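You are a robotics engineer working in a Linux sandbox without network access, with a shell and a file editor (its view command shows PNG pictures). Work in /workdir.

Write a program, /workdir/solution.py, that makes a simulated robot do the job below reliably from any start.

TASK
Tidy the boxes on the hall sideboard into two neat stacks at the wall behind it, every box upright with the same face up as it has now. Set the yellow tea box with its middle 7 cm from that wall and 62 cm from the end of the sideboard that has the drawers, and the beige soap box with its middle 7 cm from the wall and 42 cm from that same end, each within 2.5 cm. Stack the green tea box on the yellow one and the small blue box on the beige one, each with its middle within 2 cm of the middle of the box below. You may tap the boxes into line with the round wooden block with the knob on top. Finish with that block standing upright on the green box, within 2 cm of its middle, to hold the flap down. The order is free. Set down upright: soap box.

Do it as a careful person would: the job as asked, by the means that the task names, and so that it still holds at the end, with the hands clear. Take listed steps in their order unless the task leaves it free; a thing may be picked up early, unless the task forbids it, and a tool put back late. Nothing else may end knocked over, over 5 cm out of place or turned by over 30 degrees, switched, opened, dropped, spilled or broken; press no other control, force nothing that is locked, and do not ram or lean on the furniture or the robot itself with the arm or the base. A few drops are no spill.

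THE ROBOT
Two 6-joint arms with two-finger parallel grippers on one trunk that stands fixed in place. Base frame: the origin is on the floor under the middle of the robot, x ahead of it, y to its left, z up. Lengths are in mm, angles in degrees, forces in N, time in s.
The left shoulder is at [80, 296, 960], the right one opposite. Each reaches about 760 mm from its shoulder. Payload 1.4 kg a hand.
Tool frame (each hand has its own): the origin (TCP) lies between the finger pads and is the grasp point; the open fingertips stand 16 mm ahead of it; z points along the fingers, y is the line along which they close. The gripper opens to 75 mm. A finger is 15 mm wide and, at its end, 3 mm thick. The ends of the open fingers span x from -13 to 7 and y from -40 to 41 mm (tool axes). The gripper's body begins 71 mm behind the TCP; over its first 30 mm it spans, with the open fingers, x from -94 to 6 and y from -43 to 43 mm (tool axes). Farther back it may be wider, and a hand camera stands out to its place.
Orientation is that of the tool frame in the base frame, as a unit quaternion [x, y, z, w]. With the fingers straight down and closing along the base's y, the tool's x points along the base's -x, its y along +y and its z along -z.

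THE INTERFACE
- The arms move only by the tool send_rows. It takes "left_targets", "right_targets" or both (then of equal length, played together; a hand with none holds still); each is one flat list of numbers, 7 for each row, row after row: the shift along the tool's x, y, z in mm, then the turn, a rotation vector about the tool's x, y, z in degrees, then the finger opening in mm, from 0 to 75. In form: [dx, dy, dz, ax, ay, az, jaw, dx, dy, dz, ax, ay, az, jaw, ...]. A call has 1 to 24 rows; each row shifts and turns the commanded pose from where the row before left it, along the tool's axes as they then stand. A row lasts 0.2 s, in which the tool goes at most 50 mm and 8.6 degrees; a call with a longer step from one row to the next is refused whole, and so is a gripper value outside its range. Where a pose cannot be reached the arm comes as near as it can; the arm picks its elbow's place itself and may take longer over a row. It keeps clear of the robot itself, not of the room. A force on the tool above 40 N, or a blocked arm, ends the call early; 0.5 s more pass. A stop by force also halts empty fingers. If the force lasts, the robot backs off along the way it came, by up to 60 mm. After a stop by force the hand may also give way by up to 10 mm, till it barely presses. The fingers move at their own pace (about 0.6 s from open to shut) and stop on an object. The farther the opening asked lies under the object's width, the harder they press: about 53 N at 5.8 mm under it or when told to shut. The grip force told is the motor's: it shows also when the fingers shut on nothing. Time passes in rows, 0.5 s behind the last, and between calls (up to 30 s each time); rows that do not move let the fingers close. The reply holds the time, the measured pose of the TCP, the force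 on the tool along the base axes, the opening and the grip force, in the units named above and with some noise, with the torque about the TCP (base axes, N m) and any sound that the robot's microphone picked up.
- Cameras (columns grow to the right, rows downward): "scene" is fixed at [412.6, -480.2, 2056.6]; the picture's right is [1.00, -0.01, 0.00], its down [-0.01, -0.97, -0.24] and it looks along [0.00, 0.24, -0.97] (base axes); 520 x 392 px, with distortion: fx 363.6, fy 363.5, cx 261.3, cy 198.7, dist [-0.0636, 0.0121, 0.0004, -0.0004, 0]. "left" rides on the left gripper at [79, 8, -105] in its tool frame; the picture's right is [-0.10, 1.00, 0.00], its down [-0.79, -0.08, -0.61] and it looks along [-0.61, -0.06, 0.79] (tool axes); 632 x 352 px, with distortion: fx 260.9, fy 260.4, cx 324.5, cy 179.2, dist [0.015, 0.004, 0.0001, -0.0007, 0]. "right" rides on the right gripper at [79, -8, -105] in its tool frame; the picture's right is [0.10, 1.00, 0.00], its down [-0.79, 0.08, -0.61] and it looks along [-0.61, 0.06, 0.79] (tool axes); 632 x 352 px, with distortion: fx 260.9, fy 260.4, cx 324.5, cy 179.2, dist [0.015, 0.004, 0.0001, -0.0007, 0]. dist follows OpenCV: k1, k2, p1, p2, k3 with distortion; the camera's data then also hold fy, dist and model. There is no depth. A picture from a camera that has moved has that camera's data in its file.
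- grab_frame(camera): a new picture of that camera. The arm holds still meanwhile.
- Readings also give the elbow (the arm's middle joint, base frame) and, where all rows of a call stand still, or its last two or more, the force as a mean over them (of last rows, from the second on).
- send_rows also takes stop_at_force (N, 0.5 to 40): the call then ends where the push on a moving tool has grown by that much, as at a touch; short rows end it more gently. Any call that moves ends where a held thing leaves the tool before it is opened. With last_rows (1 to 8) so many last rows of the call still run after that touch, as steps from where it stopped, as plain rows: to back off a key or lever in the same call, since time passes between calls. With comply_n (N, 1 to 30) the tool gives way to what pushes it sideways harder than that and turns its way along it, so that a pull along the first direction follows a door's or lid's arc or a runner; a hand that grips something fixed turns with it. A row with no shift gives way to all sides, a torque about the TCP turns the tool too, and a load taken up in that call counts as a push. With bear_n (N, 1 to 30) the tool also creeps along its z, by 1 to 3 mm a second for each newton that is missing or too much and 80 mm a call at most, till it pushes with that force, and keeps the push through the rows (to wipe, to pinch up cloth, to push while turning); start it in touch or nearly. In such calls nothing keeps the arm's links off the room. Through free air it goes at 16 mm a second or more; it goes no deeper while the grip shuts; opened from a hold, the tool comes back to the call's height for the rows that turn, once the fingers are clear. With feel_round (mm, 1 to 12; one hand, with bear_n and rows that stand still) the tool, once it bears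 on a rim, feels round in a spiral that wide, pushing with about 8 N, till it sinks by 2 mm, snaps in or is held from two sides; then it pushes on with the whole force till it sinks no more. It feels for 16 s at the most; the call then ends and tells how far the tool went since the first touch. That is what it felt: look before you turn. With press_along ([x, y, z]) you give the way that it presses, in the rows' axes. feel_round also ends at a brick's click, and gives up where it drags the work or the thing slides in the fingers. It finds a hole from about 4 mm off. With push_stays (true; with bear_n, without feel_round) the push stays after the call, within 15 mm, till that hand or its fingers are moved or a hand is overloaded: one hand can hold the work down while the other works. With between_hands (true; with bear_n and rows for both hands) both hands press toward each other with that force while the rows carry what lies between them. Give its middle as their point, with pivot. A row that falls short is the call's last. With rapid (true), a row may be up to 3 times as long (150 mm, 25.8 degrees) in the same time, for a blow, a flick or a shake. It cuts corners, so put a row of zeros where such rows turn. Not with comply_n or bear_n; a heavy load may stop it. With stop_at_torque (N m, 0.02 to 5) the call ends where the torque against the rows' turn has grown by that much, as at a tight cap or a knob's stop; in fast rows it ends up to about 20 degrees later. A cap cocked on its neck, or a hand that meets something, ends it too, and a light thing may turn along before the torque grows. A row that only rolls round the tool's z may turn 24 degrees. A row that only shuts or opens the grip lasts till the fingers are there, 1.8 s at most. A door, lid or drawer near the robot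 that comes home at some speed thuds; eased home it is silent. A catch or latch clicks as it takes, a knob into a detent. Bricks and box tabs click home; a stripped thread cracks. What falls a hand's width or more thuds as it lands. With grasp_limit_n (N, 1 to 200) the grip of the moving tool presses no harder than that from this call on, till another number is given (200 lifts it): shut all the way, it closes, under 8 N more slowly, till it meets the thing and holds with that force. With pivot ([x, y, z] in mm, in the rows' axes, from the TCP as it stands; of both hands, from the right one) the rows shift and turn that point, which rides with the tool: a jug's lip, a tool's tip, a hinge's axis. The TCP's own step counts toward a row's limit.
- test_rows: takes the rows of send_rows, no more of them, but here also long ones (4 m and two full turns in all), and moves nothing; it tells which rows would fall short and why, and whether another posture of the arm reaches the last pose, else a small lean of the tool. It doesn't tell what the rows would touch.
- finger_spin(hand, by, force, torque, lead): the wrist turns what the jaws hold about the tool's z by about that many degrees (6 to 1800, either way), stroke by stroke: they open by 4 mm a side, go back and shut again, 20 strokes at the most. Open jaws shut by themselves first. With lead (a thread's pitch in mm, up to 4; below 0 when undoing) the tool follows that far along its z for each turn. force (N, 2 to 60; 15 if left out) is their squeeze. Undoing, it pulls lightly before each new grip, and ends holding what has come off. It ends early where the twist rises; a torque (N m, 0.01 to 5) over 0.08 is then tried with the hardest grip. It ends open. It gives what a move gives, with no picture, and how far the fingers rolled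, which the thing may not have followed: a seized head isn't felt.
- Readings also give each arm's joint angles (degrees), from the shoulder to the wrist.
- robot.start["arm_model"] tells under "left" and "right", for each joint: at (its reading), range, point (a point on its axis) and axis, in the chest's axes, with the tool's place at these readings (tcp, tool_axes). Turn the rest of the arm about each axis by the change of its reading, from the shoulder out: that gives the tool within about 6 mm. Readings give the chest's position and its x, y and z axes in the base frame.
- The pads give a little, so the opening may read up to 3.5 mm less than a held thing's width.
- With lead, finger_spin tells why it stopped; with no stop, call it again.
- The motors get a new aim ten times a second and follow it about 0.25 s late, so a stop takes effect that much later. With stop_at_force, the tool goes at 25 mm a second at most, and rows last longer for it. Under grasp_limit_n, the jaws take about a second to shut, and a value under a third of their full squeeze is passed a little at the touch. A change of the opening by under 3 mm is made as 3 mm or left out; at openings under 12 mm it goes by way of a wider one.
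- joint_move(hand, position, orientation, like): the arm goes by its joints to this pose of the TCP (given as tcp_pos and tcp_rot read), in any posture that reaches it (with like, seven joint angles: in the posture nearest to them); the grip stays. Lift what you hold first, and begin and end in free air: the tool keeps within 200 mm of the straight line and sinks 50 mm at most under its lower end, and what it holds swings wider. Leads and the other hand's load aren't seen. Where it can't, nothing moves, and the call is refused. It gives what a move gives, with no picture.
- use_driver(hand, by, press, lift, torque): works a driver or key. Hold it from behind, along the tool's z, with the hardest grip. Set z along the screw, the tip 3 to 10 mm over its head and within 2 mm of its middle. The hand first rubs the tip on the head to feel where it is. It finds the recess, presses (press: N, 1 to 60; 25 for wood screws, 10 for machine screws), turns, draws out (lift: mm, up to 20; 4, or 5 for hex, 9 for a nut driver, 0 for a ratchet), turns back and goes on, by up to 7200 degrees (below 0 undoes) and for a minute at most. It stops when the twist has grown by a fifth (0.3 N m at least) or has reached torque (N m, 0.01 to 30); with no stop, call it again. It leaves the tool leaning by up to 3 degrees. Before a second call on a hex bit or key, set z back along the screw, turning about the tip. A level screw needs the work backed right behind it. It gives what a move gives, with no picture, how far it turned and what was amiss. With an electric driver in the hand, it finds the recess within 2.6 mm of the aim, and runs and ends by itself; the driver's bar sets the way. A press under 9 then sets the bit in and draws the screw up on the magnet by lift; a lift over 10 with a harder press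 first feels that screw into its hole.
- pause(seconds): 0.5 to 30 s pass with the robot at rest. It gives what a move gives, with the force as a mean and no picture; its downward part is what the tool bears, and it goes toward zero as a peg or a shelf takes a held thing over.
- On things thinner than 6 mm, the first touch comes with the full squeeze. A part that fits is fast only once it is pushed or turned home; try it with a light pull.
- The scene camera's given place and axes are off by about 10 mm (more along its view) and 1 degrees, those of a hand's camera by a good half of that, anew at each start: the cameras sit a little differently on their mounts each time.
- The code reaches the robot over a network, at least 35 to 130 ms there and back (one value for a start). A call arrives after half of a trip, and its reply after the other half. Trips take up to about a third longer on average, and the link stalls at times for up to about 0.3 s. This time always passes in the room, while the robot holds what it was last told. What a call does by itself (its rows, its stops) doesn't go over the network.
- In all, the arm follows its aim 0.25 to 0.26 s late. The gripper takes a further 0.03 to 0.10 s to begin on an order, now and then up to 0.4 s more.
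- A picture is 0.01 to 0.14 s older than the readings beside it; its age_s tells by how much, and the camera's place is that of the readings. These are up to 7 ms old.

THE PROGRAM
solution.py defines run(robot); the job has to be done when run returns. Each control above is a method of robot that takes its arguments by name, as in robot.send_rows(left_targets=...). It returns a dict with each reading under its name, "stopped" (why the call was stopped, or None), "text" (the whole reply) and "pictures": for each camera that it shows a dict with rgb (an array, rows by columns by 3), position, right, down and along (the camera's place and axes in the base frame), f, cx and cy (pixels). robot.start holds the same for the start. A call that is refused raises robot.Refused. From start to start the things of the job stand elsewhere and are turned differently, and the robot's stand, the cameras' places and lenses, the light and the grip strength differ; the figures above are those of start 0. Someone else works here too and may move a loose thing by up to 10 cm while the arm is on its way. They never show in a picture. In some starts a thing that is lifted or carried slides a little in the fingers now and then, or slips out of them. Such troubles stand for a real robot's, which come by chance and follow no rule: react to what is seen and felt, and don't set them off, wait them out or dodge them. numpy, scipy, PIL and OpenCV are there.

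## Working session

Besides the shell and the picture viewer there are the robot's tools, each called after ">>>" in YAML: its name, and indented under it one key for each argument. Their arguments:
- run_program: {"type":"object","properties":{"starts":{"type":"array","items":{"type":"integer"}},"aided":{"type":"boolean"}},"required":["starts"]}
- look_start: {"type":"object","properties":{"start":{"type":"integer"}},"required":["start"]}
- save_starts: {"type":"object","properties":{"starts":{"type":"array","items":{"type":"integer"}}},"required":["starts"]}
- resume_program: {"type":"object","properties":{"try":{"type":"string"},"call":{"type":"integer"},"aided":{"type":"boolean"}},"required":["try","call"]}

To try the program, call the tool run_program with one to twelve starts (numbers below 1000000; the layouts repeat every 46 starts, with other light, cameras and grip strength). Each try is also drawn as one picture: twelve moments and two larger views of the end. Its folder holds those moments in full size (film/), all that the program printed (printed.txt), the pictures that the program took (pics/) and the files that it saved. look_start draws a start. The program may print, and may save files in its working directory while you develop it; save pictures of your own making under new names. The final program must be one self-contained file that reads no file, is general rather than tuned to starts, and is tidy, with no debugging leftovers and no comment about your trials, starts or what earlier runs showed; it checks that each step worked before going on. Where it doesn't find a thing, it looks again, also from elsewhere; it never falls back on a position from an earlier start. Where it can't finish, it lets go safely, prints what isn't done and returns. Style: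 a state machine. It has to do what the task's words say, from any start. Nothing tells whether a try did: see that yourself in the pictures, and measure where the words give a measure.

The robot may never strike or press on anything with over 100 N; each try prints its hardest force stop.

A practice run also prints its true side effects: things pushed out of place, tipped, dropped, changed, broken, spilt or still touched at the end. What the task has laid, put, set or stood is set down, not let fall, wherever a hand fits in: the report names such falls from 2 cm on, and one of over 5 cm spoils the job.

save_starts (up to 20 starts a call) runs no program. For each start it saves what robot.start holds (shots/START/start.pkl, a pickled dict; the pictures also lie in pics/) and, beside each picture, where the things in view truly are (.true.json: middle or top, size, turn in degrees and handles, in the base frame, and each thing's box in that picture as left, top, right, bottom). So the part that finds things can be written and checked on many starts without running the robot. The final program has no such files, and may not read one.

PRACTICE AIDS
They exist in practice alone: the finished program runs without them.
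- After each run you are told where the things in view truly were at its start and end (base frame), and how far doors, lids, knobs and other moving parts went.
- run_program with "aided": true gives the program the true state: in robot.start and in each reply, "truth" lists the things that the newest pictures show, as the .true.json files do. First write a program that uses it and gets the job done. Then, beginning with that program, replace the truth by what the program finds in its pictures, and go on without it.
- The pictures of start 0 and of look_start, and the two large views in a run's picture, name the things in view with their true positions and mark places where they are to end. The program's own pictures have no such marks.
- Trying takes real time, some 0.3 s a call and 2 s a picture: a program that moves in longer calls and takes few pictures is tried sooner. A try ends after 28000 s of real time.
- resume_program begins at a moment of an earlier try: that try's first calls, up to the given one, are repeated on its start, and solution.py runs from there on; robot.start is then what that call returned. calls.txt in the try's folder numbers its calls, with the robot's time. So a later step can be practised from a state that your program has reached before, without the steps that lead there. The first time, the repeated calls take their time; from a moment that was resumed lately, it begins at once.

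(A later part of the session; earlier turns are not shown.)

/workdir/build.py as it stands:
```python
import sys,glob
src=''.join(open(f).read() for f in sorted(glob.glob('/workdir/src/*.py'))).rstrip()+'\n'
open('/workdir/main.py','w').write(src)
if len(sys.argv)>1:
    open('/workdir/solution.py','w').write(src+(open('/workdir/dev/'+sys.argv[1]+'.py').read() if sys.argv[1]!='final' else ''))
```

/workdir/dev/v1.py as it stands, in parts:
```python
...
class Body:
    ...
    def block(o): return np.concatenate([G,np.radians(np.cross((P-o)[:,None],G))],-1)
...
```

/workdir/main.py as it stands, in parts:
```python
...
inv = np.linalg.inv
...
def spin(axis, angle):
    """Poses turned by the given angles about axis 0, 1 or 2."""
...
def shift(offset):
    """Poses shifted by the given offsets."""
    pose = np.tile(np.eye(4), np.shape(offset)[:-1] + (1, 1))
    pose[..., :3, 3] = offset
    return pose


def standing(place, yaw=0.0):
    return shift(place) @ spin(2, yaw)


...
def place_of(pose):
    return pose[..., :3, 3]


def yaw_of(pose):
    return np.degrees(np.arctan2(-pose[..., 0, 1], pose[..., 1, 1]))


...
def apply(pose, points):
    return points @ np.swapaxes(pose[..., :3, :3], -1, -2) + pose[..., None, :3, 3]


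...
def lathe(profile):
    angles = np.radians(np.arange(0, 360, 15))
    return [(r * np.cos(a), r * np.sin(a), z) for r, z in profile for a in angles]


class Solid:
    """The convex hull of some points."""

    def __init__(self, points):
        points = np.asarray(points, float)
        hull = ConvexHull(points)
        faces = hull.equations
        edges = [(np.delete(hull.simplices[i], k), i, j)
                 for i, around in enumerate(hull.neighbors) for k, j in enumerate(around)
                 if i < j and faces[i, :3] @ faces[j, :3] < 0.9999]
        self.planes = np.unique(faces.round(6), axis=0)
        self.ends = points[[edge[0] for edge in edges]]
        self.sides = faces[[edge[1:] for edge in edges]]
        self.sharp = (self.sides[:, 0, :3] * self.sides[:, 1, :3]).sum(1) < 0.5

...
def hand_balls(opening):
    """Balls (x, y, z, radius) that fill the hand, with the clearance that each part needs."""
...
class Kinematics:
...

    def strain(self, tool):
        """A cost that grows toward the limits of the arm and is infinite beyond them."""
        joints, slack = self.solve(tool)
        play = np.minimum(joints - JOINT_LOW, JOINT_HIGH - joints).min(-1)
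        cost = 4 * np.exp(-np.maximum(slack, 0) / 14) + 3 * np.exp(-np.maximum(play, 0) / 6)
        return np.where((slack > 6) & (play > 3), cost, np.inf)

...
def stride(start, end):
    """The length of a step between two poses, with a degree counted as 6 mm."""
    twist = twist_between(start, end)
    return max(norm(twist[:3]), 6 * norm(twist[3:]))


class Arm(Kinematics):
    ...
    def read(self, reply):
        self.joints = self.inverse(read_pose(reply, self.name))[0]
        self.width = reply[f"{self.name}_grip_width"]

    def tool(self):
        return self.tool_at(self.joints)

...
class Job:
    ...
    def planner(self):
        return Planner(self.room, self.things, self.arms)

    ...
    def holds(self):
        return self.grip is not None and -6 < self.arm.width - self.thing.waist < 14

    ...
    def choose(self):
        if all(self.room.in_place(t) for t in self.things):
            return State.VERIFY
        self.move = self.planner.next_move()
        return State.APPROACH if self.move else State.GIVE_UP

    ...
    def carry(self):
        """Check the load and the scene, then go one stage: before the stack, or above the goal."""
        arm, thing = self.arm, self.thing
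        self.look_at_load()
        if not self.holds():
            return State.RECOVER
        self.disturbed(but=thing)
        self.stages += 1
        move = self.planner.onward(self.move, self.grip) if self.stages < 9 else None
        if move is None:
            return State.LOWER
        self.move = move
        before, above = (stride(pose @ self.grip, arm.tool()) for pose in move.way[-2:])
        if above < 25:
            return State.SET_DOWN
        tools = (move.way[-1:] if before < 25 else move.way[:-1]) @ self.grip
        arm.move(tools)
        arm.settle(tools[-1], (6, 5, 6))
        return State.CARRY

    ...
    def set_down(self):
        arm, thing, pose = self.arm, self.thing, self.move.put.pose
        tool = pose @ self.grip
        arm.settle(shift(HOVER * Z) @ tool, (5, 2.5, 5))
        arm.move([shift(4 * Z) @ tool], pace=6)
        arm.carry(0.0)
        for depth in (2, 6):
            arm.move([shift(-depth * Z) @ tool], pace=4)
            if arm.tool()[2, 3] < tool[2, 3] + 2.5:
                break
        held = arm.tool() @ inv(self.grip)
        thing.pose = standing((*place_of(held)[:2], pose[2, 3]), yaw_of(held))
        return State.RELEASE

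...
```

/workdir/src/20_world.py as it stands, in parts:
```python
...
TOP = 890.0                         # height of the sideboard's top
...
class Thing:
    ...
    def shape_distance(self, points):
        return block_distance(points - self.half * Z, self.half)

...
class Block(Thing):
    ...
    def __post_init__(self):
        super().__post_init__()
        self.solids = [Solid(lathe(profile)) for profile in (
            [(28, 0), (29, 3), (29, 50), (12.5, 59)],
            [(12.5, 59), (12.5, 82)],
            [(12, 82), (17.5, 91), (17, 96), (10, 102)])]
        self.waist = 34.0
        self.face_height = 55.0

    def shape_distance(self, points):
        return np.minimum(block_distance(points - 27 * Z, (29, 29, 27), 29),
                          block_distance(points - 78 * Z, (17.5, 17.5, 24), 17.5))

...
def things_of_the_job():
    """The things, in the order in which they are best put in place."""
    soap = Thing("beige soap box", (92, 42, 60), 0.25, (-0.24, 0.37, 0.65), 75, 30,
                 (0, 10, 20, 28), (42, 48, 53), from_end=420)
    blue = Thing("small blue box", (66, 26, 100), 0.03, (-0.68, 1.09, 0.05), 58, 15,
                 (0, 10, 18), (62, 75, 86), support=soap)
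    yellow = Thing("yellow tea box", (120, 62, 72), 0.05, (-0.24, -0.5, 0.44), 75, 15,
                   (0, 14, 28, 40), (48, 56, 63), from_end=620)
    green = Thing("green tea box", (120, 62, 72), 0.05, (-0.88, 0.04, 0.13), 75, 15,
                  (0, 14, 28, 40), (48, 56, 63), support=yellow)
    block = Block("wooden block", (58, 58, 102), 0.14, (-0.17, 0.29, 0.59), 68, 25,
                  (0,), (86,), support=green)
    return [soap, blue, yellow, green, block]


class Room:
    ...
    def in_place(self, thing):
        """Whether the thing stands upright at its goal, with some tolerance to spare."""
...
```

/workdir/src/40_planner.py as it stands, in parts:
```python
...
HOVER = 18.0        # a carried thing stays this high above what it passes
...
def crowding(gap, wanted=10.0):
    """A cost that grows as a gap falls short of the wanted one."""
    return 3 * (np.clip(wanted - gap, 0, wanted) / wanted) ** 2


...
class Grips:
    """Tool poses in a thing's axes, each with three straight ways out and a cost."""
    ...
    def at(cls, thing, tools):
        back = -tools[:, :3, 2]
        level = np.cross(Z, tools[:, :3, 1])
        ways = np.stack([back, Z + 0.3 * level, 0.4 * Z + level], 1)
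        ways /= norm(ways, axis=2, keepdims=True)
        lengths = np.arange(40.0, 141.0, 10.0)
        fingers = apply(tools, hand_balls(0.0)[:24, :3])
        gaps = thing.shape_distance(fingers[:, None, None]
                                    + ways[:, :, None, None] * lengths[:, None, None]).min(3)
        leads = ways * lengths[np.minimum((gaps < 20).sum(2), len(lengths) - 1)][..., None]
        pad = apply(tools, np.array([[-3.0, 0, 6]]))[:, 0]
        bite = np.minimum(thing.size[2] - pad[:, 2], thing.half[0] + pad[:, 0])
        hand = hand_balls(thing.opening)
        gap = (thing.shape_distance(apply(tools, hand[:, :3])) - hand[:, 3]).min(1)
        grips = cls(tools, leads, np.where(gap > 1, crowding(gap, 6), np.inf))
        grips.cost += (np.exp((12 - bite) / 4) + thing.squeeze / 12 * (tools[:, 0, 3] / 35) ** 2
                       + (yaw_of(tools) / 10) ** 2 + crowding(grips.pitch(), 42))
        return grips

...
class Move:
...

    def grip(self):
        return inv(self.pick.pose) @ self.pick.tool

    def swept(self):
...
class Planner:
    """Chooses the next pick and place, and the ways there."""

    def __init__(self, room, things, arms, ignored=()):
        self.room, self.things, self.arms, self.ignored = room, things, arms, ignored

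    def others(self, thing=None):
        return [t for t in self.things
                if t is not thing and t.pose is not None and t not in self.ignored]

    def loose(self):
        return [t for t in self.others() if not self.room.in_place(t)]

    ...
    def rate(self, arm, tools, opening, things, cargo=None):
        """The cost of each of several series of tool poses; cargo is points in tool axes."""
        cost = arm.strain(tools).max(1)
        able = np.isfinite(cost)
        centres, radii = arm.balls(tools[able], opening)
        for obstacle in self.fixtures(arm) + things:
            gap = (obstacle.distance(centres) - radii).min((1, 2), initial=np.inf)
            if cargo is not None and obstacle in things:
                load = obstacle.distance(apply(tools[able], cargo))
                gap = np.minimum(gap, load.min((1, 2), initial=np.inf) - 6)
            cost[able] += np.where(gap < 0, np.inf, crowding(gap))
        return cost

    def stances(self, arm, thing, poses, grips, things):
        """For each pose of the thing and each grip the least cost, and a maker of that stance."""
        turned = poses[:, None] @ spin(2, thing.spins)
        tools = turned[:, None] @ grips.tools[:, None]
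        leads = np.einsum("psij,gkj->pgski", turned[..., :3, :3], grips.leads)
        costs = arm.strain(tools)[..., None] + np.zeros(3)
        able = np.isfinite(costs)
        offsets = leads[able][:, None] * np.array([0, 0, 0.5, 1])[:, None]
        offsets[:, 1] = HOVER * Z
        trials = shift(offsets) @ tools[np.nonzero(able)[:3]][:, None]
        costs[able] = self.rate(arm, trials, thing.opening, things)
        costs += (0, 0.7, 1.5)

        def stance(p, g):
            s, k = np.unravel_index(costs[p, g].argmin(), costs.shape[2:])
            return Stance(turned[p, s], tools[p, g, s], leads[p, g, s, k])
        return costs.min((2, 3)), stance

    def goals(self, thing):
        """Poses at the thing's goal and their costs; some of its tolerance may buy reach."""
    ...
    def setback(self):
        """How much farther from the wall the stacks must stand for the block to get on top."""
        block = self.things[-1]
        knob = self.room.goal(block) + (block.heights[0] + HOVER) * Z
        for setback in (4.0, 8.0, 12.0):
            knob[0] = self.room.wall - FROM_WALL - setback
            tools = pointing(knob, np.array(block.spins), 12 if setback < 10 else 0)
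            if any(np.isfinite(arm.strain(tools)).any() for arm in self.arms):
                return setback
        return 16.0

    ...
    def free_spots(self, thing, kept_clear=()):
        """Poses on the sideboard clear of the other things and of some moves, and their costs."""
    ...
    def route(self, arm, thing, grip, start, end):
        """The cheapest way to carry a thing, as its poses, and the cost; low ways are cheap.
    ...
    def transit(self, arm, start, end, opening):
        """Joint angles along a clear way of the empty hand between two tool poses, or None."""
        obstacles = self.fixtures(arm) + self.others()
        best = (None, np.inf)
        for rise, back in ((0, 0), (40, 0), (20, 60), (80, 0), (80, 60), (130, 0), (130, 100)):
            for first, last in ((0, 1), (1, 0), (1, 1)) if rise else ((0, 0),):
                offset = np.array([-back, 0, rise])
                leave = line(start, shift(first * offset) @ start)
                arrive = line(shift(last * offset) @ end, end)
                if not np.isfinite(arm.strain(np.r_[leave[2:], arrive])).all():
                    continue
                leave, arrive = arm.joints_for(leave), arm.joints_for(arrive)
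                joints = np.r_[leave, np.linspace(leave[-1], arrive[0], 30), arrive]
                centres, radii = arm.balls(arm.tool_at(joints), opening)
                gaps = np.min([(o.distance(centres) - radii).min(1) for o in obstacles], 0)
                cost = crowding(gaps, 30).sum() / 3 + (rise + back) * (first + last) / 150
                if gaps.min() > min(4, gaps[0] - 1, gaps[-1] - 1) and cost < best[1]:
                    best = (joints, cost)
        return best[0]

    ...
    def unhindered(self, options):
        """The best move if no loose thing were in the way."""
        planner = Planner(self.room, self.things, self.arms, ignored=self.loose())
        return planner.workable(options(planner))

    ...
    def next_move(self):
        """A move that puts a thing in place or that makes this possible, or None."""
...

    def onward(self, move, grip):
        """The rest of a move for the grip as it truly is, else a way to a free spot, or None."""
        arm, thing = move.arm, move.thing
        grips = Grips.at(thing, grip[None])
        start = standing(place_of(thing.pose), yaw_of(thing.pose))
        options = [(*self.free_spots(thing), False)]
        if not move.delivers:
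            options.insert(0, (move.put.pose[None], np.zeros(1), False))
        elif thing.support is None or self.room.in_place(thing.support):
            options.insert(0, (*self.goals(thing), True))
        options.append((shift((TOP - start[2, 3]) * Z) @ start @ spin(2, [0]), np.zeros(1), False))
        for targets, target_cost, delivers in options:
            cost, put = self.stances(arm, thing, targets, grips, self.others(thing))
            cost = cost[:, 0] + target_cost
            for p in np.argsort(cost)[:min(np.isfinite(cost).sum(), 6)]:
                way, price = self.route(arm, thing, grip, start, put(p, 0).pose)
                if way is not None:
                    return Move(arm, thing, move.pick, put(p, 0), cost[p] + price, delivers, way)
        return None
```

View /workdir/pics/a.png

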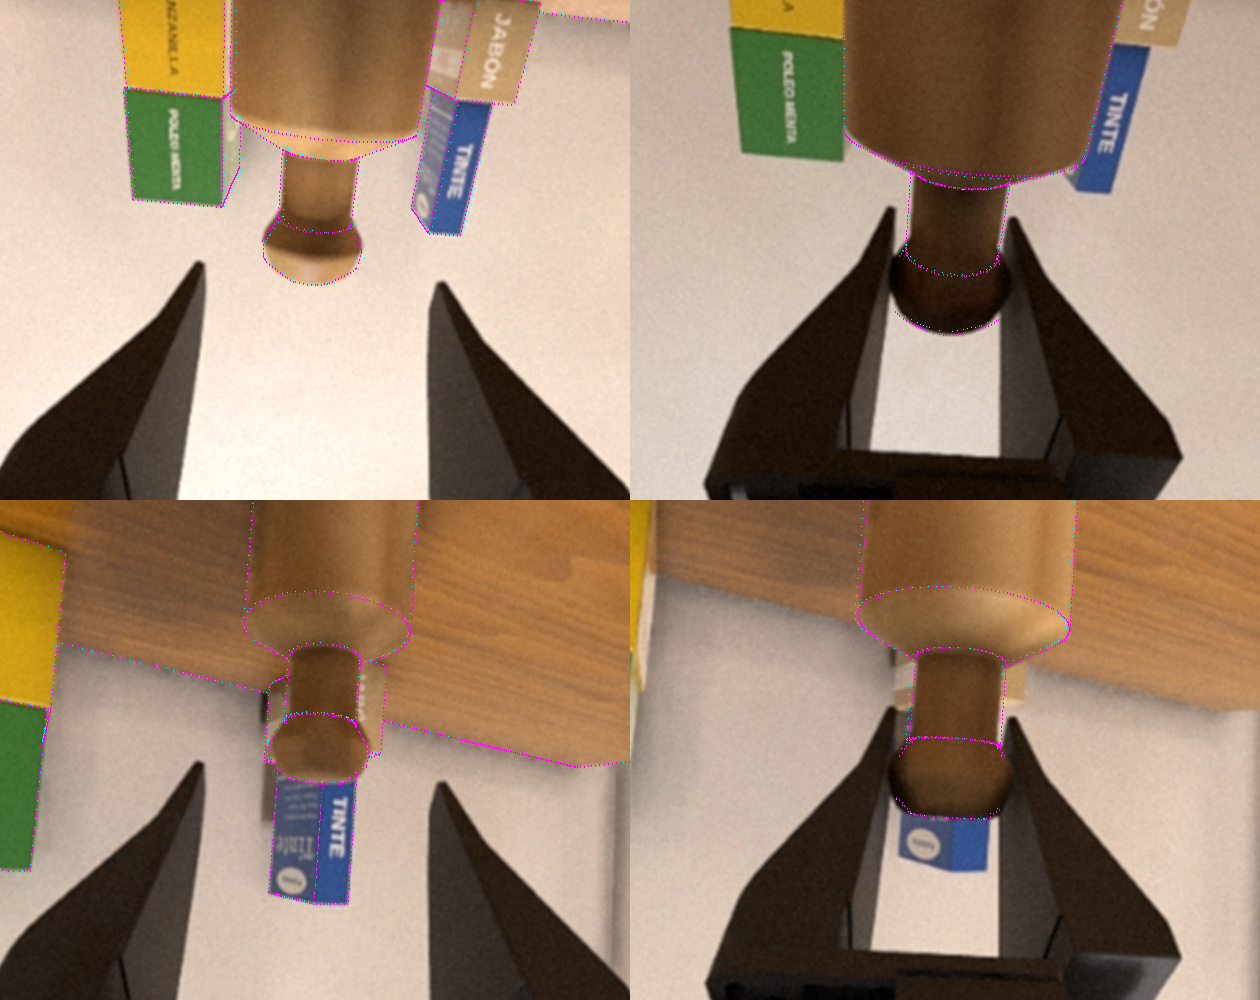

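```bash
cd /workdir && cat > ed.py <<'E'
import glob
def sub(k,a,b,all=False):
    f=glob.glob(f'/workdir/src/{k}*')[0] if k[0].isdigit() else k
    s=open(f).read();assert s.count(a)>=1,(f,a);assert all or s.count(a)==1,('many',f,a);open(f,'w').write(s.replace(a,b))
E
python - <<'E'
from ed import sub
sub('10','''    def __init__(self, points):
        points = np.asarray''','''    def __init__(self, points, creased=True):
        points = np.asarray''')
sub('10','self.sharp = (self.sides[:, 0, :3] * self.sides[:, 1, :3]).sum(1) < 0.5','self.sharp = creased & ((self.sides[:, 0, :3] * self.sides[:, 1, :3]).sum(1) < 0.5)')
sub('20','''        self.solids = [Solid(lathe(profile)) for profile in (
            [(28, 0), (29, 3), (29, 50), (12.5, 59)],
            [(12.5, 59), (12.5, 82)],
            [(12, 82), (17.5, 91), (17, 96), (10, 102)])]
        self.waist = 34.0''','''        self.solids = [Solid(lathe(profile), creased=False) for profile in (
            [(28, 0), (29, 3), (29, 50), (11, 60)],
            [(12.5, 55), (12.5, 88)],
            [(11, 81), (17.5, 91), (17, 96), (10, 102)])]
        self.waist = 30.0''')
sub('20','(0, 10, 20, 28), (42, 48, 53)','(0, 10, 20, 28), (30, 38, 45, 51)')
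sub('20','(0, 10, 18), (62, 75, 86)','(0, 10, 18), (52, 64, 75, 85)')
sub('20','(0, 14, 28, 40), (48, 56, 63)','(0, 14, 28, 40), (34, 43, 51, 60)',True)
sub('20','(0,), (86,)','(0,), (72, 78, 84)')
sub('30','''    def strain(self, tool):
        """A cost that grows toward the limits of the arm and is infinite beyond them."""''','''    def strain(self, tool, margin=1.0):
        """A cost that grows toward the limits of the arm and is infinite within a margin of them."""''')
sub('30','(slack > 6) & (play > 3)','(slack > 6 * margin) & (play > 3 * margin)')
sub('40','''        bite = np.minimum(thing.size[2] - pad[:, 2], thing.half[0] + pad[:, 0])
        hand = hand_balls(thing.opening)
        gap = (thing.shape_distance(apply(tools, hand[:, :3])) - hand[:, 3]).min(1)
        grips = cls(tools, leads, np.where(gap > 1, crowding(gap, 6), np.inf))
        grips.cost += (np.exp((12 - bite) / 4) + thing.squeeze / 12 * (tools[:, 0, 3] / 35) ** 2
''','''        bite, depth = thing.half[0] + pad[:, 0], thing.size[2] - pad[:, 2]
        hand = hand_balls(thing.waist + 10)
        gap = (thing.shape_distance(apply(tools, hand[:, :3])) - hand[:, 3]).min(1)
        grips = cls(tools, leads, np.where(gap > 1, crowding(gap, 5), np.inf))
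        grips.cost += (np.exp((12 - bite) / 4) + 12 * np.exp(-depth / 12)
                       + (0.5 + 10 * thing.mass) * (tools[:, 0, 3] / 35) ** 2
''')
sub('40','''    def __init__(self, room, things, arms, ignored=()):
        self.room, self.things, self.arms, self.ignored = room, things, arms, ignored
''','''    def __init__(self, room, things, arms, ignored=(), margin=1.0):
        self.room, self.things, self.arms = room, things, arms
        self.ignored, self.margin = ignored, margin
''')
sub('40','cost = arm.strain(tools).max(1)','cost = arm.strain(tools, self.margin).max(1)')
sub('40','costs = arm.strain(tools)[..., None]','costs = arm.strain(tools, self.margin)[..., None]')
sub('40','cost[able] += np.where(gap < 0, np.inf, crowding(gap))','cost[able] += np.where(gap < 4 * (self.margin - 1), np.inf, crowding(gap))')
sub('40','ignored=self.loose())','self.loose(), self.margin)')
sub('40','(block.heights[0] + HOVER)','(block.heights[1] + HOVER)')
sub('40','''    def grip(self):
        return inv(self.pick.pose) @ self.pick.tool
''','''    def grip(self):
        return inv(self.put.pose) @ self.put.tool
''')
s=open('src/40_planner.py').read();i=s.index('    def onward(')
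open('src/40_planner.py','w').write(s[:i]+'''    def onward(self, move, grip):
        """The rest of a move for the grip as it truly is, else a way to a free spot, or None.

        The thing may lean a little if the hand cannot keep it upright.
        """
        arm, thing = move.arm, move.thing
        leans = np.array([0, 3, -3, 6, -6])
        grips = Grips.at(thing, shift(place_of(grip)) @ spin(1, leans) @ shift(-place_of(grip)) @ grip)
        start = standing(place_of(thing.pose), yaw_of(thing.pose))
        spots, spot_cost = self.free_spots(thing)
        options = [(np.r_[spots, [shift((TOP - start[2, 3]) * Z) @ start]], np.r_[spot_cost, 8], False)]
        if not move.delivers:
            options.insert(0, (move.put.pose[None], np.zeros(1), False))
        elif thing.support is None or self.room.in_place(thing.support):
            options.insert(0, (*self.goals(thing), True))
        for targets, target_cost, delivers in options:
            cost, put = self.stances(arm, thing, targets, grips, self.others(thing))
            cost += target_cost[:, None] + 0.4 * abs(leans)
            for best in np.argsort(cost, None)[:min(np.isfinite(cost).sum(), 10)]:
                p, g = np.unravel_index(best, cost.shape)
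                way, price = self.route(arm, thing, grips.tools[g], start, put(p, g).pose)
                if way is not None:
                    return Move(arm, thing, move.pick, put(p, g), cost[p, g] + price, delivers, way)
        return None
''')
sub('80','''        move = self.planner.onward(self.move, self.grip) if self.stages < 9 else None
''','''        planner = Planner(self.room, self.things, self.arms, margin=0.3)
        move = planner.onward(self.move, self.grip) if self.stages < 9 else None
''')
sub('80','''(stride(pose @ self.grip, arm.tool()) for pose in move.way[-2:])''','''(stride(pose @ move.grip(), arm.tool()) for pose in move.way[-2:])''')
sub('80','''move.way[:-1]) @ self.grip''','''move.way[:-1]) @ move.grip()''')
sub('80','''        tool = pose @ self.grip
''','''        tool = self.move.put.tool
''')
sub('80','''        self.move = self.planner.next_move()
''','''        self.move = (self.planner.next_move()
                     or Planner(self.room, self.things, self.arms, margin=0.5).next_move())
''')
sub('40',"np.isfinite(arm.strain(np.r_[leave[2:], arrive])).all()","np.isfinite(arm.strain(np.r_[leave[2:], arrive], 0.3)).all()")
sub('80',"return self.grip is not None and -6 < self.arm.width - self.thing.waist < 14","return self.grip is not None and -9 < self.arm.width - self.thing.waist < 14")
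E
python build.py wrap; cat off.py
```

```text
import json,pickle,sys,time
from main import *
np.set_printoptions(precision=1,suppress=True,linewidth=190)
NAMES={'laun':0,'dye ':1,'camo':2,'mint':3,'grat':4}
def truth_poses(tr):
    return {NAMES[t['name'][:4]]:standing([*t['centre'][:2],t['foot_top_z'][0]],t['yaw']) for t in tr if t['name'][:4] in NAMES}
def truth_room(tr):
    dr=[t for t in tr if 'drawer' in t['name']][0]['centre'];return Room(dr[0]+285,dr[1]+260)
def layout(s):
    tr=json.load(open(f'/workdir/shots/{s}/pics/000_scene.true.json'))['things']
    things=things_of_the_job()
    for k,p in truth_poses(tr).items(): things[k].pose=p
    return truth_room(tr),things
def describe(m,P):
    g=inv(m.pick.pose)@m.pick.tool;p=np.degrees(np.arcsin(-g[2,2]))
    return f"{m.thing.name.split()[-3 if m.thing.name[0] in 'yg' else -2 if m.thing.name[0] in 'sb' else -1][:4]}:{m.arm.name[0]} p{p:.0f} b{-g[0,3]:.0f} h{g[2,3]:.0f} s{yaw_of(g):.0f} >{m.put.pose[0,3]:.0f},{m.put.pose[1,3]:.0f},{wrap(yaw_of(m.put.pose)):.0f} z{P.route(m.arm,m.thing,g,shift(HOVER*Z)@m.pick.pose,m.put.pose)[0][2][2,3]-TOP:.0f} c{m.cost:.0f}"
def sim(s,rng=None,shove=False):
    room,things=layout(s);arms=[Kinematics(h,shift([79,8*k,-105])) for h,k in(('left',1),('right',-1))]
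    if rng is not None:
        for a in arms:
            a.errors[:6]=rng.normal(size=6)*[.7,.7,.7,3.5,1.5,1]
            q=a.inverse(pointing((450,-250*a.side,1000),0,60))[0];a.errors[6:9]=place_of(a.chain(q)[2])-place_of(a.tool_at(q))
    if shove:
        while True:
            t=things[rng.integers(5)];a=rng.uniform(0,6.3);old=t.pose;t.pose=standing(place_of(old)+rng.uniform(40,100)*np.array([np.cos(a),np.sin(a),0]),yaw_of(old)+rng.uniform(-20,20));sk=apply(t.pose,t.skin())
            if min(o.distance(sk).min() for o in things if o is not t)>10 and sk[:,0].min()>room.wall-415: break
            t.pose=old
    P=Planner(room,things,arms);out=[];t0=time.time()
    for k in range(13):
        if all(room.in_place(t) for t in things): break
        m=P.next_move()
        if m is None: out.append('STUCK');break
        out.append(describe(m,P));m.thing.pose=m.put.pose
        if P.transit(m.arm,m.put.outside(),m.arm.tool_at(m.arm.home),m.thing.opening) is None: out.append('NOHOME')
    return f"{s:2d} {'OK ' if all(room.in_place(t) for t in things) else 'BAD'} n={len(out)} {time.time()-t0:.0f}s  "+' | '.join(out)
if __name__=='__main__':
    for s in sys.argv[1:]: print(sim(int(s)),flush=True)
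```

```bash
cd /workdir && export OMP_NUM_THREADS=1; (python off.py $(seq 0 2 39) > o1.txt & python off.py $(seq 1 2 39) > o2.txt; wait); cat o1.txt o2.txt | sort -n | cut -c1-16 | paste - - - - - ; cat o1.txt o2.txt | sort -n | grep -E "^( 6| 7|24|32|38|13) |BAD|NOHOME"
```

```text
Still running in the background as job /tmp/bash_jobs.1000/b3d79f086c77 (pid 3213).
```

```bash
cat /tmp/bash_jobs.1000/b3d79f086c77/stdout
```

```text
 0 BAD n=5 28s  	 1 BAD n=5 30s  	 2 OK  n=7 31s  	 3 OK  n=8 52s  	 4 BAD n=5 28s  
 5 OK  n=7 38s  	 6 BAD n=6 49s  	 7 BAD n=5 47s  	 8 BAD n=5 29s  	 9 BAD n=6 47s  
10 OK  n=7 29s  	11 BAD n=6 44s  	12 BAD n=5 26s  	13 OK  n=8 50s  	14 BAD n=6 45s  
15 BAD n=5 23s  	16 BAD n=5 29s  	17 BAD n=5 22s  	18 BAD n=5 29s  	19 OK  n=8 36s  
20 BAD n=5 21s  	21 BAD n=5 26s  	22 BAD n=5 26s  	23 BAD n=6 47s  	24 OK  n=8 41s  
25 OK  n=8 51s  	26 OK  n=7 25s  	27 BAD n=5 28s  	28 OK  n=6 31s  	29 BAD n=6 49s  
30 BAD n=5 22s  	31 BAD n=5 27s  	32 BAD n=7 43s  	33 OK  n=7 31s  	34 OK  n=8 41s  
35 OK  n=6 26s  	36 OK  n=7 32s  	37 BAD n=5 27s  	38 OK  n=7 32s  	39 BAD n=5 28s  
 0 BAD n=5 28s  gree:r p48 b-0 h34 s-0 >510,-460,0 z93 c10 | yell:r p42 b14 h34 s-0 >676,-210,0 z18 c2 | gree:r p36 b28 h34 s-0 >676,-210,0 z18 c4 | bloc:r p18 b-0 h72 s-0 >672,-210,15 z18 c8 | STUCK
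 1 BAD n=5 30s  gree:l p54 b-0 h34 s-0 >460,150,0 z18 c9 | yell:l p36 b28 h34 s-0 >676,40,0 z18 c4 | gree:l p27 b28 h34 s-0 >676,40,0 z18 c7 | bloc:l p9 b0 h72 s0 >676,40,-30 z18 c10 | STUCK
 4 BAD n=5 28s  gree:r p54 b-0 h43 s-0 >460,-310,0 z93 c11 | yell:r p36 b28 h34 s-0 >676,-60,0 z18 c3 | gree:r p24 b28 h34 s-0 >676,-60,0 z18 c5 | bloc:r p9 b0 h72 s0 >672,-60,15 z18 c9 | STUCK
 6 BAD n=6 49s  gree:r p48 b-0 h34 s-0 >410,50,0 z18 c8 | yell:r p36 b28 h34 s-0 >676,-60,0 z18 c3 | gree:r p21 b14 h34 s-0 >676,-60,0 z18 c5 | bloc:l p42 b-0 h72 s0 >404,20,-30 z18 c10 | bloc:r p9 b-0 h72 s0 >672,-60,15 z18 c9 | STUCK
 7 BAD n=5 47s  yell:r p36 b28 h34 s-0 >676,-60,0 z18 c3 | bloc:r p42 b0 h72 s-0 >404,-160,45 z18 c9 | gree:r p30 b40 h34 s-0 >676,-60,0 z18 c5 | bloc:r p12 b-0 h72 s-0 >672,-60,15 z18 c9 | STUCK
 8 BAD n=5 29s  gree:r p48 b-0 h34 s-0 >460,-340,0 z93 c11 | yell:r p36 b28 h34 s-0 >676,-60,0 z18 c3 | gree:r p24 b28 h34 s-0 >676,-60,0 z18 c5 | bloc:r p15 b-0 h72 s-0 >668,-60,15 z18 c10 | STUCK
 9 BAD n=6 47s  bloc:r p30 b-0 h72 s0 >404,-310,-30 z93 c19 | gree:r p48 b40 h34 s-0 >460,-430,0 z93 c15 | yell:r p36 b28 h34 s-0 >676,-60,0 z18 c3 | gree:r p24 b28 h34 s-0 >676,-60,0 z93 c9 | bloc:r p12 b0 h72 s-0 >672,-60,15 z18 c9 | STUCK
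11 BAD n=6 44s  gree:r p48 b-0 h34 s-0 >410,50,0 z18 c8 | yell:r p33 b14 h43 s-0 >676,-60,0 z18 c4 | gree:r p21 b14 h34 s-0 >676,-60,0 z18 c5 | bloc:l p42 b-0 h72 s0 >404,-10,-45 z18 c10 | bloc:r p9 b-0 h72 s0 >672,-60,15 z18 c8 | STUCK
12 BAD n=5 26s  gree:r p54 b-0 h34 s-0 >460,-410,0 z93 c10 | yell:r p42 b14 h34 s-0 >676,-160,0 z18 c3 | gree:r p30 b28 h34 s-0 >676,-160,0 z18 c4 | bloc:r p21 b-0 h72 s-0 >668,-160,15 z18 c9 | STUCK
13 OK  n=8 50s  blue:l p60 b10 h52 s-0 >458,340,0 z18 c10 | soap:l p36 b20 h38 s-0 >676,40,0 z18 c7 | blue:l p24 b18 h52 s-0 >672,40,0 z18 c5 | bloc:r p42 b-0 h72 s-0 >579,-50,15 z18 c11 | gree:r p60 b-0 h60 s-0 >435,-50,0 z18 c10 | yell:r p42 b14 h34 s-0 >676,-160,0 z18 c3 | gree:r p30 b14 h34 s-0 >676,-160,0 z18 c4 | bloc:r p21 b-0 h72 s-0 >668,-160,15 z18 c9
14 BAD n=6 45s  gree:r p54 b-0 h60 s-0 >410,50,0 z18 c15 | yell:r p33 b14 h43 s-0 >676,-60,0 z18 c4 | gree:r p21 b14 h34 s-0 >676,-60,0 z18 c5 | bloc:l p42 b-0 h72 s-0 >404,-10,-45 z18 c10 | bloc:r p9 b-0 h72 s0 >672,-60,15 z18 c8 | STUCK
15 BAD n=5 23s  gree:r p48 b28 h34 s-0 >460,-280,0 z93 c12 | yell:r p36 b28 h34 s-0 >676,-60,0 z18 c3 | gree:r p24 b28 h34 s-0 >676,-60,0 z18 c5 | bloc:r p9 b0 h72 s0 >672,-60,15 z18 c9 | STUCK
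16 BAD n=5 29s  gree:r p60 b-0 h34 s-0 >460,-340,0 z93 c13 | yell:r p36 b28 h34 s-0 >676,-60,0 z18 c3 | gree:r p24 b28 h34 s-0 >676,-60,0 z18 c5 | bloc:r p15 b0 h72 s0 >668,-60,15 z18 c9 | STUCK
17 BAD n=5 22s  gree:r p42 b14 h34 s-0 >460,-410,0 z93 c10 | yell:r p42 b14 h34 s-0 >676,-160,0 z18 c3 | gree:r p30 b28 h34 s-0 >676,-160,0 z18 c4 | bloc:r p15 b-0 h72 s-0 >672,-160,15 z18 c8 | STUCK
18 BAD n=5 29s  gree:r p42 b14 h34 s-0 >460,-210,0 z93 c14 | yell:l p36 b28 h34 s-0 >676,40,0 z18 c4 | gree:r p15 b40 h34 s-0 >676,40,0 z18 c8 | bloc:l p12 b0 h72 s-0 >672,40,-30 z18 c10 | STUCK
20 BAD n=5 21s  gree:r p48 b-0 h34 s-0 >460,-340,0 z93 c12 | yell:r p36 b28 h34 s-0 >676,-60,0 z18 c3 | gree:r p24 b28 h34 s-0 >676,-60,0 z18 c5 | bloc:r p9 b0 h72 s-0 >672,-60,15 z18 c9 | STUCK
21 BAD n=5 26s  gree:r p48 b-0 h34 s-0 >460,-340,0 z93 c13 | yell:r p36 b28 h34 s-0 >676,-60,0 z18 c3 | gree:r p24 b28 h34 s-0 >676,-60,0 z18 c5 | bloc:r p15 b0 h78 s0 >668,-60,15 z18 c11 | STUCK
22 BAD n=5 26s  gree:l p48 b-0 h34 s-0 >460,240,0 z93 c13 | yell:l p36 b28 h34 s-0 >676,40,0 z18 c5 | gree:l p24 b28 h34 s-0 >676,40,0 z93 c7 | bloc:l p9 b0 h72 s-0 >672,40,-30 z18 c10 | STUCK
23 BAD n=6 47s  gree:r p60 b40 h43 s-0 >460,50,0 z18 c11 | yell:r p36 b28 h34 s-0 >676,-60,0 z18 c3 | bloc:r p42 b-0 h72 s-0 >404,-160,45 z18 c9 | gree:r p24 b28 h34 s-0 >676,-60,0 z18 c4 | bloc:r p12 b-0 h72 s-0 >672,-60,15 z18 c9 | STUCK
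24 OK  n=8 41s  blue:r p24 b-0 h64 s-0 >458,-50,0 z18 c11 | soap:l p27 b28 h51 s-0 >722,40,0 z18 c17 | blue:l p12 b18 h52 s-0 >722,40,0 z18 c6 | gree:r p48 b-0 h51 s-0 >460,40,0 z18 c10 | yell:r p36 b28 h34 s-0 >726,-160,0 z18 c4 | gree:r p21 b14 h34 s-0 >726,-160,0 z18 c5 | bloc:r p42 b0 h72 s0 >454,-80,30 z18 c10 | bloc:r p6 b-0 h72 s-0 >722,-160,15 z18 c9
27 BAD n=5 28s  gree:r p54 b-0 h34 s-0 >460,-440,0 z93 c11 | yell:r p42 b14 h34 s-0 >676,-160,0 z18 c3 | gree:r p30 b28 h34 s-0 >676,-160,0 z18 c4 | bloc:r p21 b0 h72 s-0 >672,-160,15 z93 c9 | STUCK
29 BAD n=6 49s  gree:r p48 b-0 h34 s-0 >410,50,0 z18 c9 | yell:r p36 b28 h34 s-0 >676,-60,0 z18 c3 | gree:r p21 b14 h34 s-0 >676,-60,0 z18 c5 | bloc:l p42 b0 h72 s0 >404,-10,-45 z18 c9 | bloc:r p9 b-0 h72 s0 >672,-60,15 z18 c8 | STUCK
30 BAD n=5 22s  gree:l p60 b-0 h43 s-0 >410,150,0 z18 c9 | yell:l p36 b28 h34 s-0 >676,40,0 z18 c4 | gree:l p18 b14 h34 s-0 >676,40,0 z18 c5 | bloc:l p9 b-0 h72 s0 >676,40,-30 z18 c10 | STUCK
31 BAD n=5 27s  gree:r p48 b-0 h34 s-0 >460,-310,0 z93 c11 | yell:r p36 b28 h34 s-0 >676,-60,0 z18 c3 | gree:r p24 b28 h34 s-0 >676,-60,0 z18 c5 | bloc:r p9 b-0 h72 s0 >672,-60,15 z18 c9 | STUCK
32 BAD n=7 43s  soap:l p36 b10 h38 s-0 >718,190,0 z18 c8 | gree:l p48 b14 h51 s-0 >485,100,0 z18 c11 | yell:r p27 b40 h51 s-0 >718,-10,0 z18 c13 | gree:r p12 b28 h34 s-0 >714,-10,0 z18 c7 | bloc:l p36 b-0 h72 s-0 >454,40,-45 z18 c13 | bloc:r p-0 b-0 h72 s-0 >706,-10,30 z18 c12 | STUCK
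37 BAD n=5 27s  gree:r p48 b-0 h34 s-0 >460,-370,0 z93 c12 | yell:r p36 b28 h34 s-0 >676,-60,0 z18 c3 | gree:r p24 b28 h34 s-0 >676,-60,0 z18 c5 | bloc:r p9 b-0 h72 s-0 >672,-60,15 z18 c9 | STUCK
38 OK  n=7 32s  soap:l p48 b-0 h30 s-0 >626,90,0 z18 c6 | blue:l p66 b10 h52 s-0 >433,210,0 z18 c5 | blue:l p33 b10 h52 s-0 >626,90,0 z18 c2 | gree:r p60 b-0 h43 s-0 >510,-360,0 z93 c10 | yell:r p42 b14 h34 s-0 >626,-110,0 z18 c2 | gree:r p36 b28 h34 s-0 >626,-110,0 z18 c4 | bloc:r p21 b-0 h72 s0 >622,-110,15 z93 c7
39 BAD n=5 28s  gree:r p66 b-0 h43 s-0 >460,-410,0 z93 c11 | yell:r p42 b14 h34 s-0 >676,-160,0 z18 c3 | gree:r p30 b28 h34 s-0 >676,-160,0 z18 c4 | bloc:r p15 b-0 h72 s-0 >672,-160,15 z18 c8 | STUCK
```

```bash
cd /workdir && python - <<'E'
from ed import sub
sub('40','hand = hand_balls(thing.waist + 10)','hand = hand_balls(thing.opening if thing.cornered else thing.waist + 10)')
E
python build.py wrap; export OMP_NUM_THREADS=1; (python off.py 0 4 7 > o1.txt & python off.py 1 6 32 > o2.txt; wait); cat o1.txt o2.txt
```

```text
 0 OK  n=7 31s  soap:r p33 b-0 h38 s-12 >571,-10,0 z18 c16 | soap:r p33 b20 h38 s-0 >672,-10,0 z18 c9 | blue:r p18 b18 h75 s-0 >668,-10,0 z18 c7 | gree:r p42 b14 h34 s-0 >510,-10,0 z93 c10 | yell:r p42 b14 h34 s-0 >676,-210,0 z18 c2 | gree:r p36 b28 h34 s-0 >676,-210,0 z93 c5 | bloc:r p18 b-0 h72 s-0 >672,-210,15 z18 c8
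 4 OK  n=8 31s  blue:l p78 b10 h52 s-0 >408,230,0 z18 c9 | soap:l p42 b-0 h38 s12 >546,320,0 z18 c11 | soap:l p42 b10 h30 s-0 >676,140,0 z18 c4 | blue:l p27 b-0 h52 s-0 >676,140,0 z18 c3 | gree:r p54 b-0 h43 s-0 >460,-310,0 z93 c11 | yell:r p36 b28 h34 s-0 >676,-60,0 z18 c3 | gree:r p24 b28 h34 s-0 >676,-60,0 z18 c5 | bloc:r p9 b0 h72 s0 >672,-60,15 z18 c9
 7 OK  n=8 49s  blue:l p54 b10 h52 s12 >583,350,0 z18 c10 | soap:l p42 b-0 h30 s12 >546,170,0 z18 c6 | soap:l p42 b10 h30 s-0 >676,140,0 z18 c3 | blue:l p30 b10 h52 s-0 >672,140,0 z18 c3 | yell:r p36 b28 h34 s-0 >676,-60,0 z18 c3 | bloc:r p42 b0 h72 s-0 >404,-160,45 z18 c9 | gree:r p30 b40 h34 s-0 >676,-60,0 z18 c5 | bloc:r p12 b-0 h72 s-0 >672,-60,15 z18 c9
 1 OK  n=8 31s  soap:l p42 b10 h30 s24 >596,270,0 z18 c12 | soap:l p42 b-0 h30 s-0 >676,240,0 z18 c3 | blue:l p66 b18 h52 s-0 >458,360,0 z18 c7 | blue:l p33 b10 h52 s-0 >676,240,0 z18 c2 | gree:l p54 b-0 h34 s-0 >460,150,0 z18 c8 | yell:l p36 b28 h34 s-0 >676,40,0 z18 c4 | gree:l p27 b28 h34 s-0 >676,40,0 z18 c7 | bloc:l p9 b0 h72 s0 >676,40,-30 z18 c10
 6 OK  n=9 49s  blue:l p54 b10 h52 s12 >583,350,0 z18 c10 | soap:l p42 b-0 h30 s12 >546,200,0 z18 c6 | soap:l p42 b20 h30 s-0 >676,140,0 z18 c5 | blue:l p30 b10 h52 s-0 >672,140,0 z18 c3 | gree:r p48 b-0 h34 s-0 >410,50,0 z18 c7 | yell:r p36 b28 h34 s-0 >676,-60,0 z18 c3 | gree:r p21 b14 h34 s-0 >676,-60,0 z18 c5 | bloc:l p42 b-0 h72 s0 >404,50,-45 z18 c10 | bloc:r p9 b-0 h72 s0 >672,-60,15 z18 c9
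32 OK  n=8 42s  soap:l p36 b10 h38 s-0 >718,190,0 z18 c8 | blue:l p33 b-0 h52 s24 >508,280,0 z18 c10 | blue:l p24 b18 h52 s-0 >718,190,0 z18 c3 | gree:l p48 b14 h51 s-0 >485,100,0 z18 c11 | yell:r p27 b40 h51 s-0 >718,-10,0 z18 c13 | gree:r p12 b28 h34 s-0 >714,-10,0 z18 c7 | bloc:l p36 b-0 h72 s-0 >454,40,-45 z18 c13 | bloc:r p-0 b-0 h72 s-0 >706,-10,30 z18 c12
```

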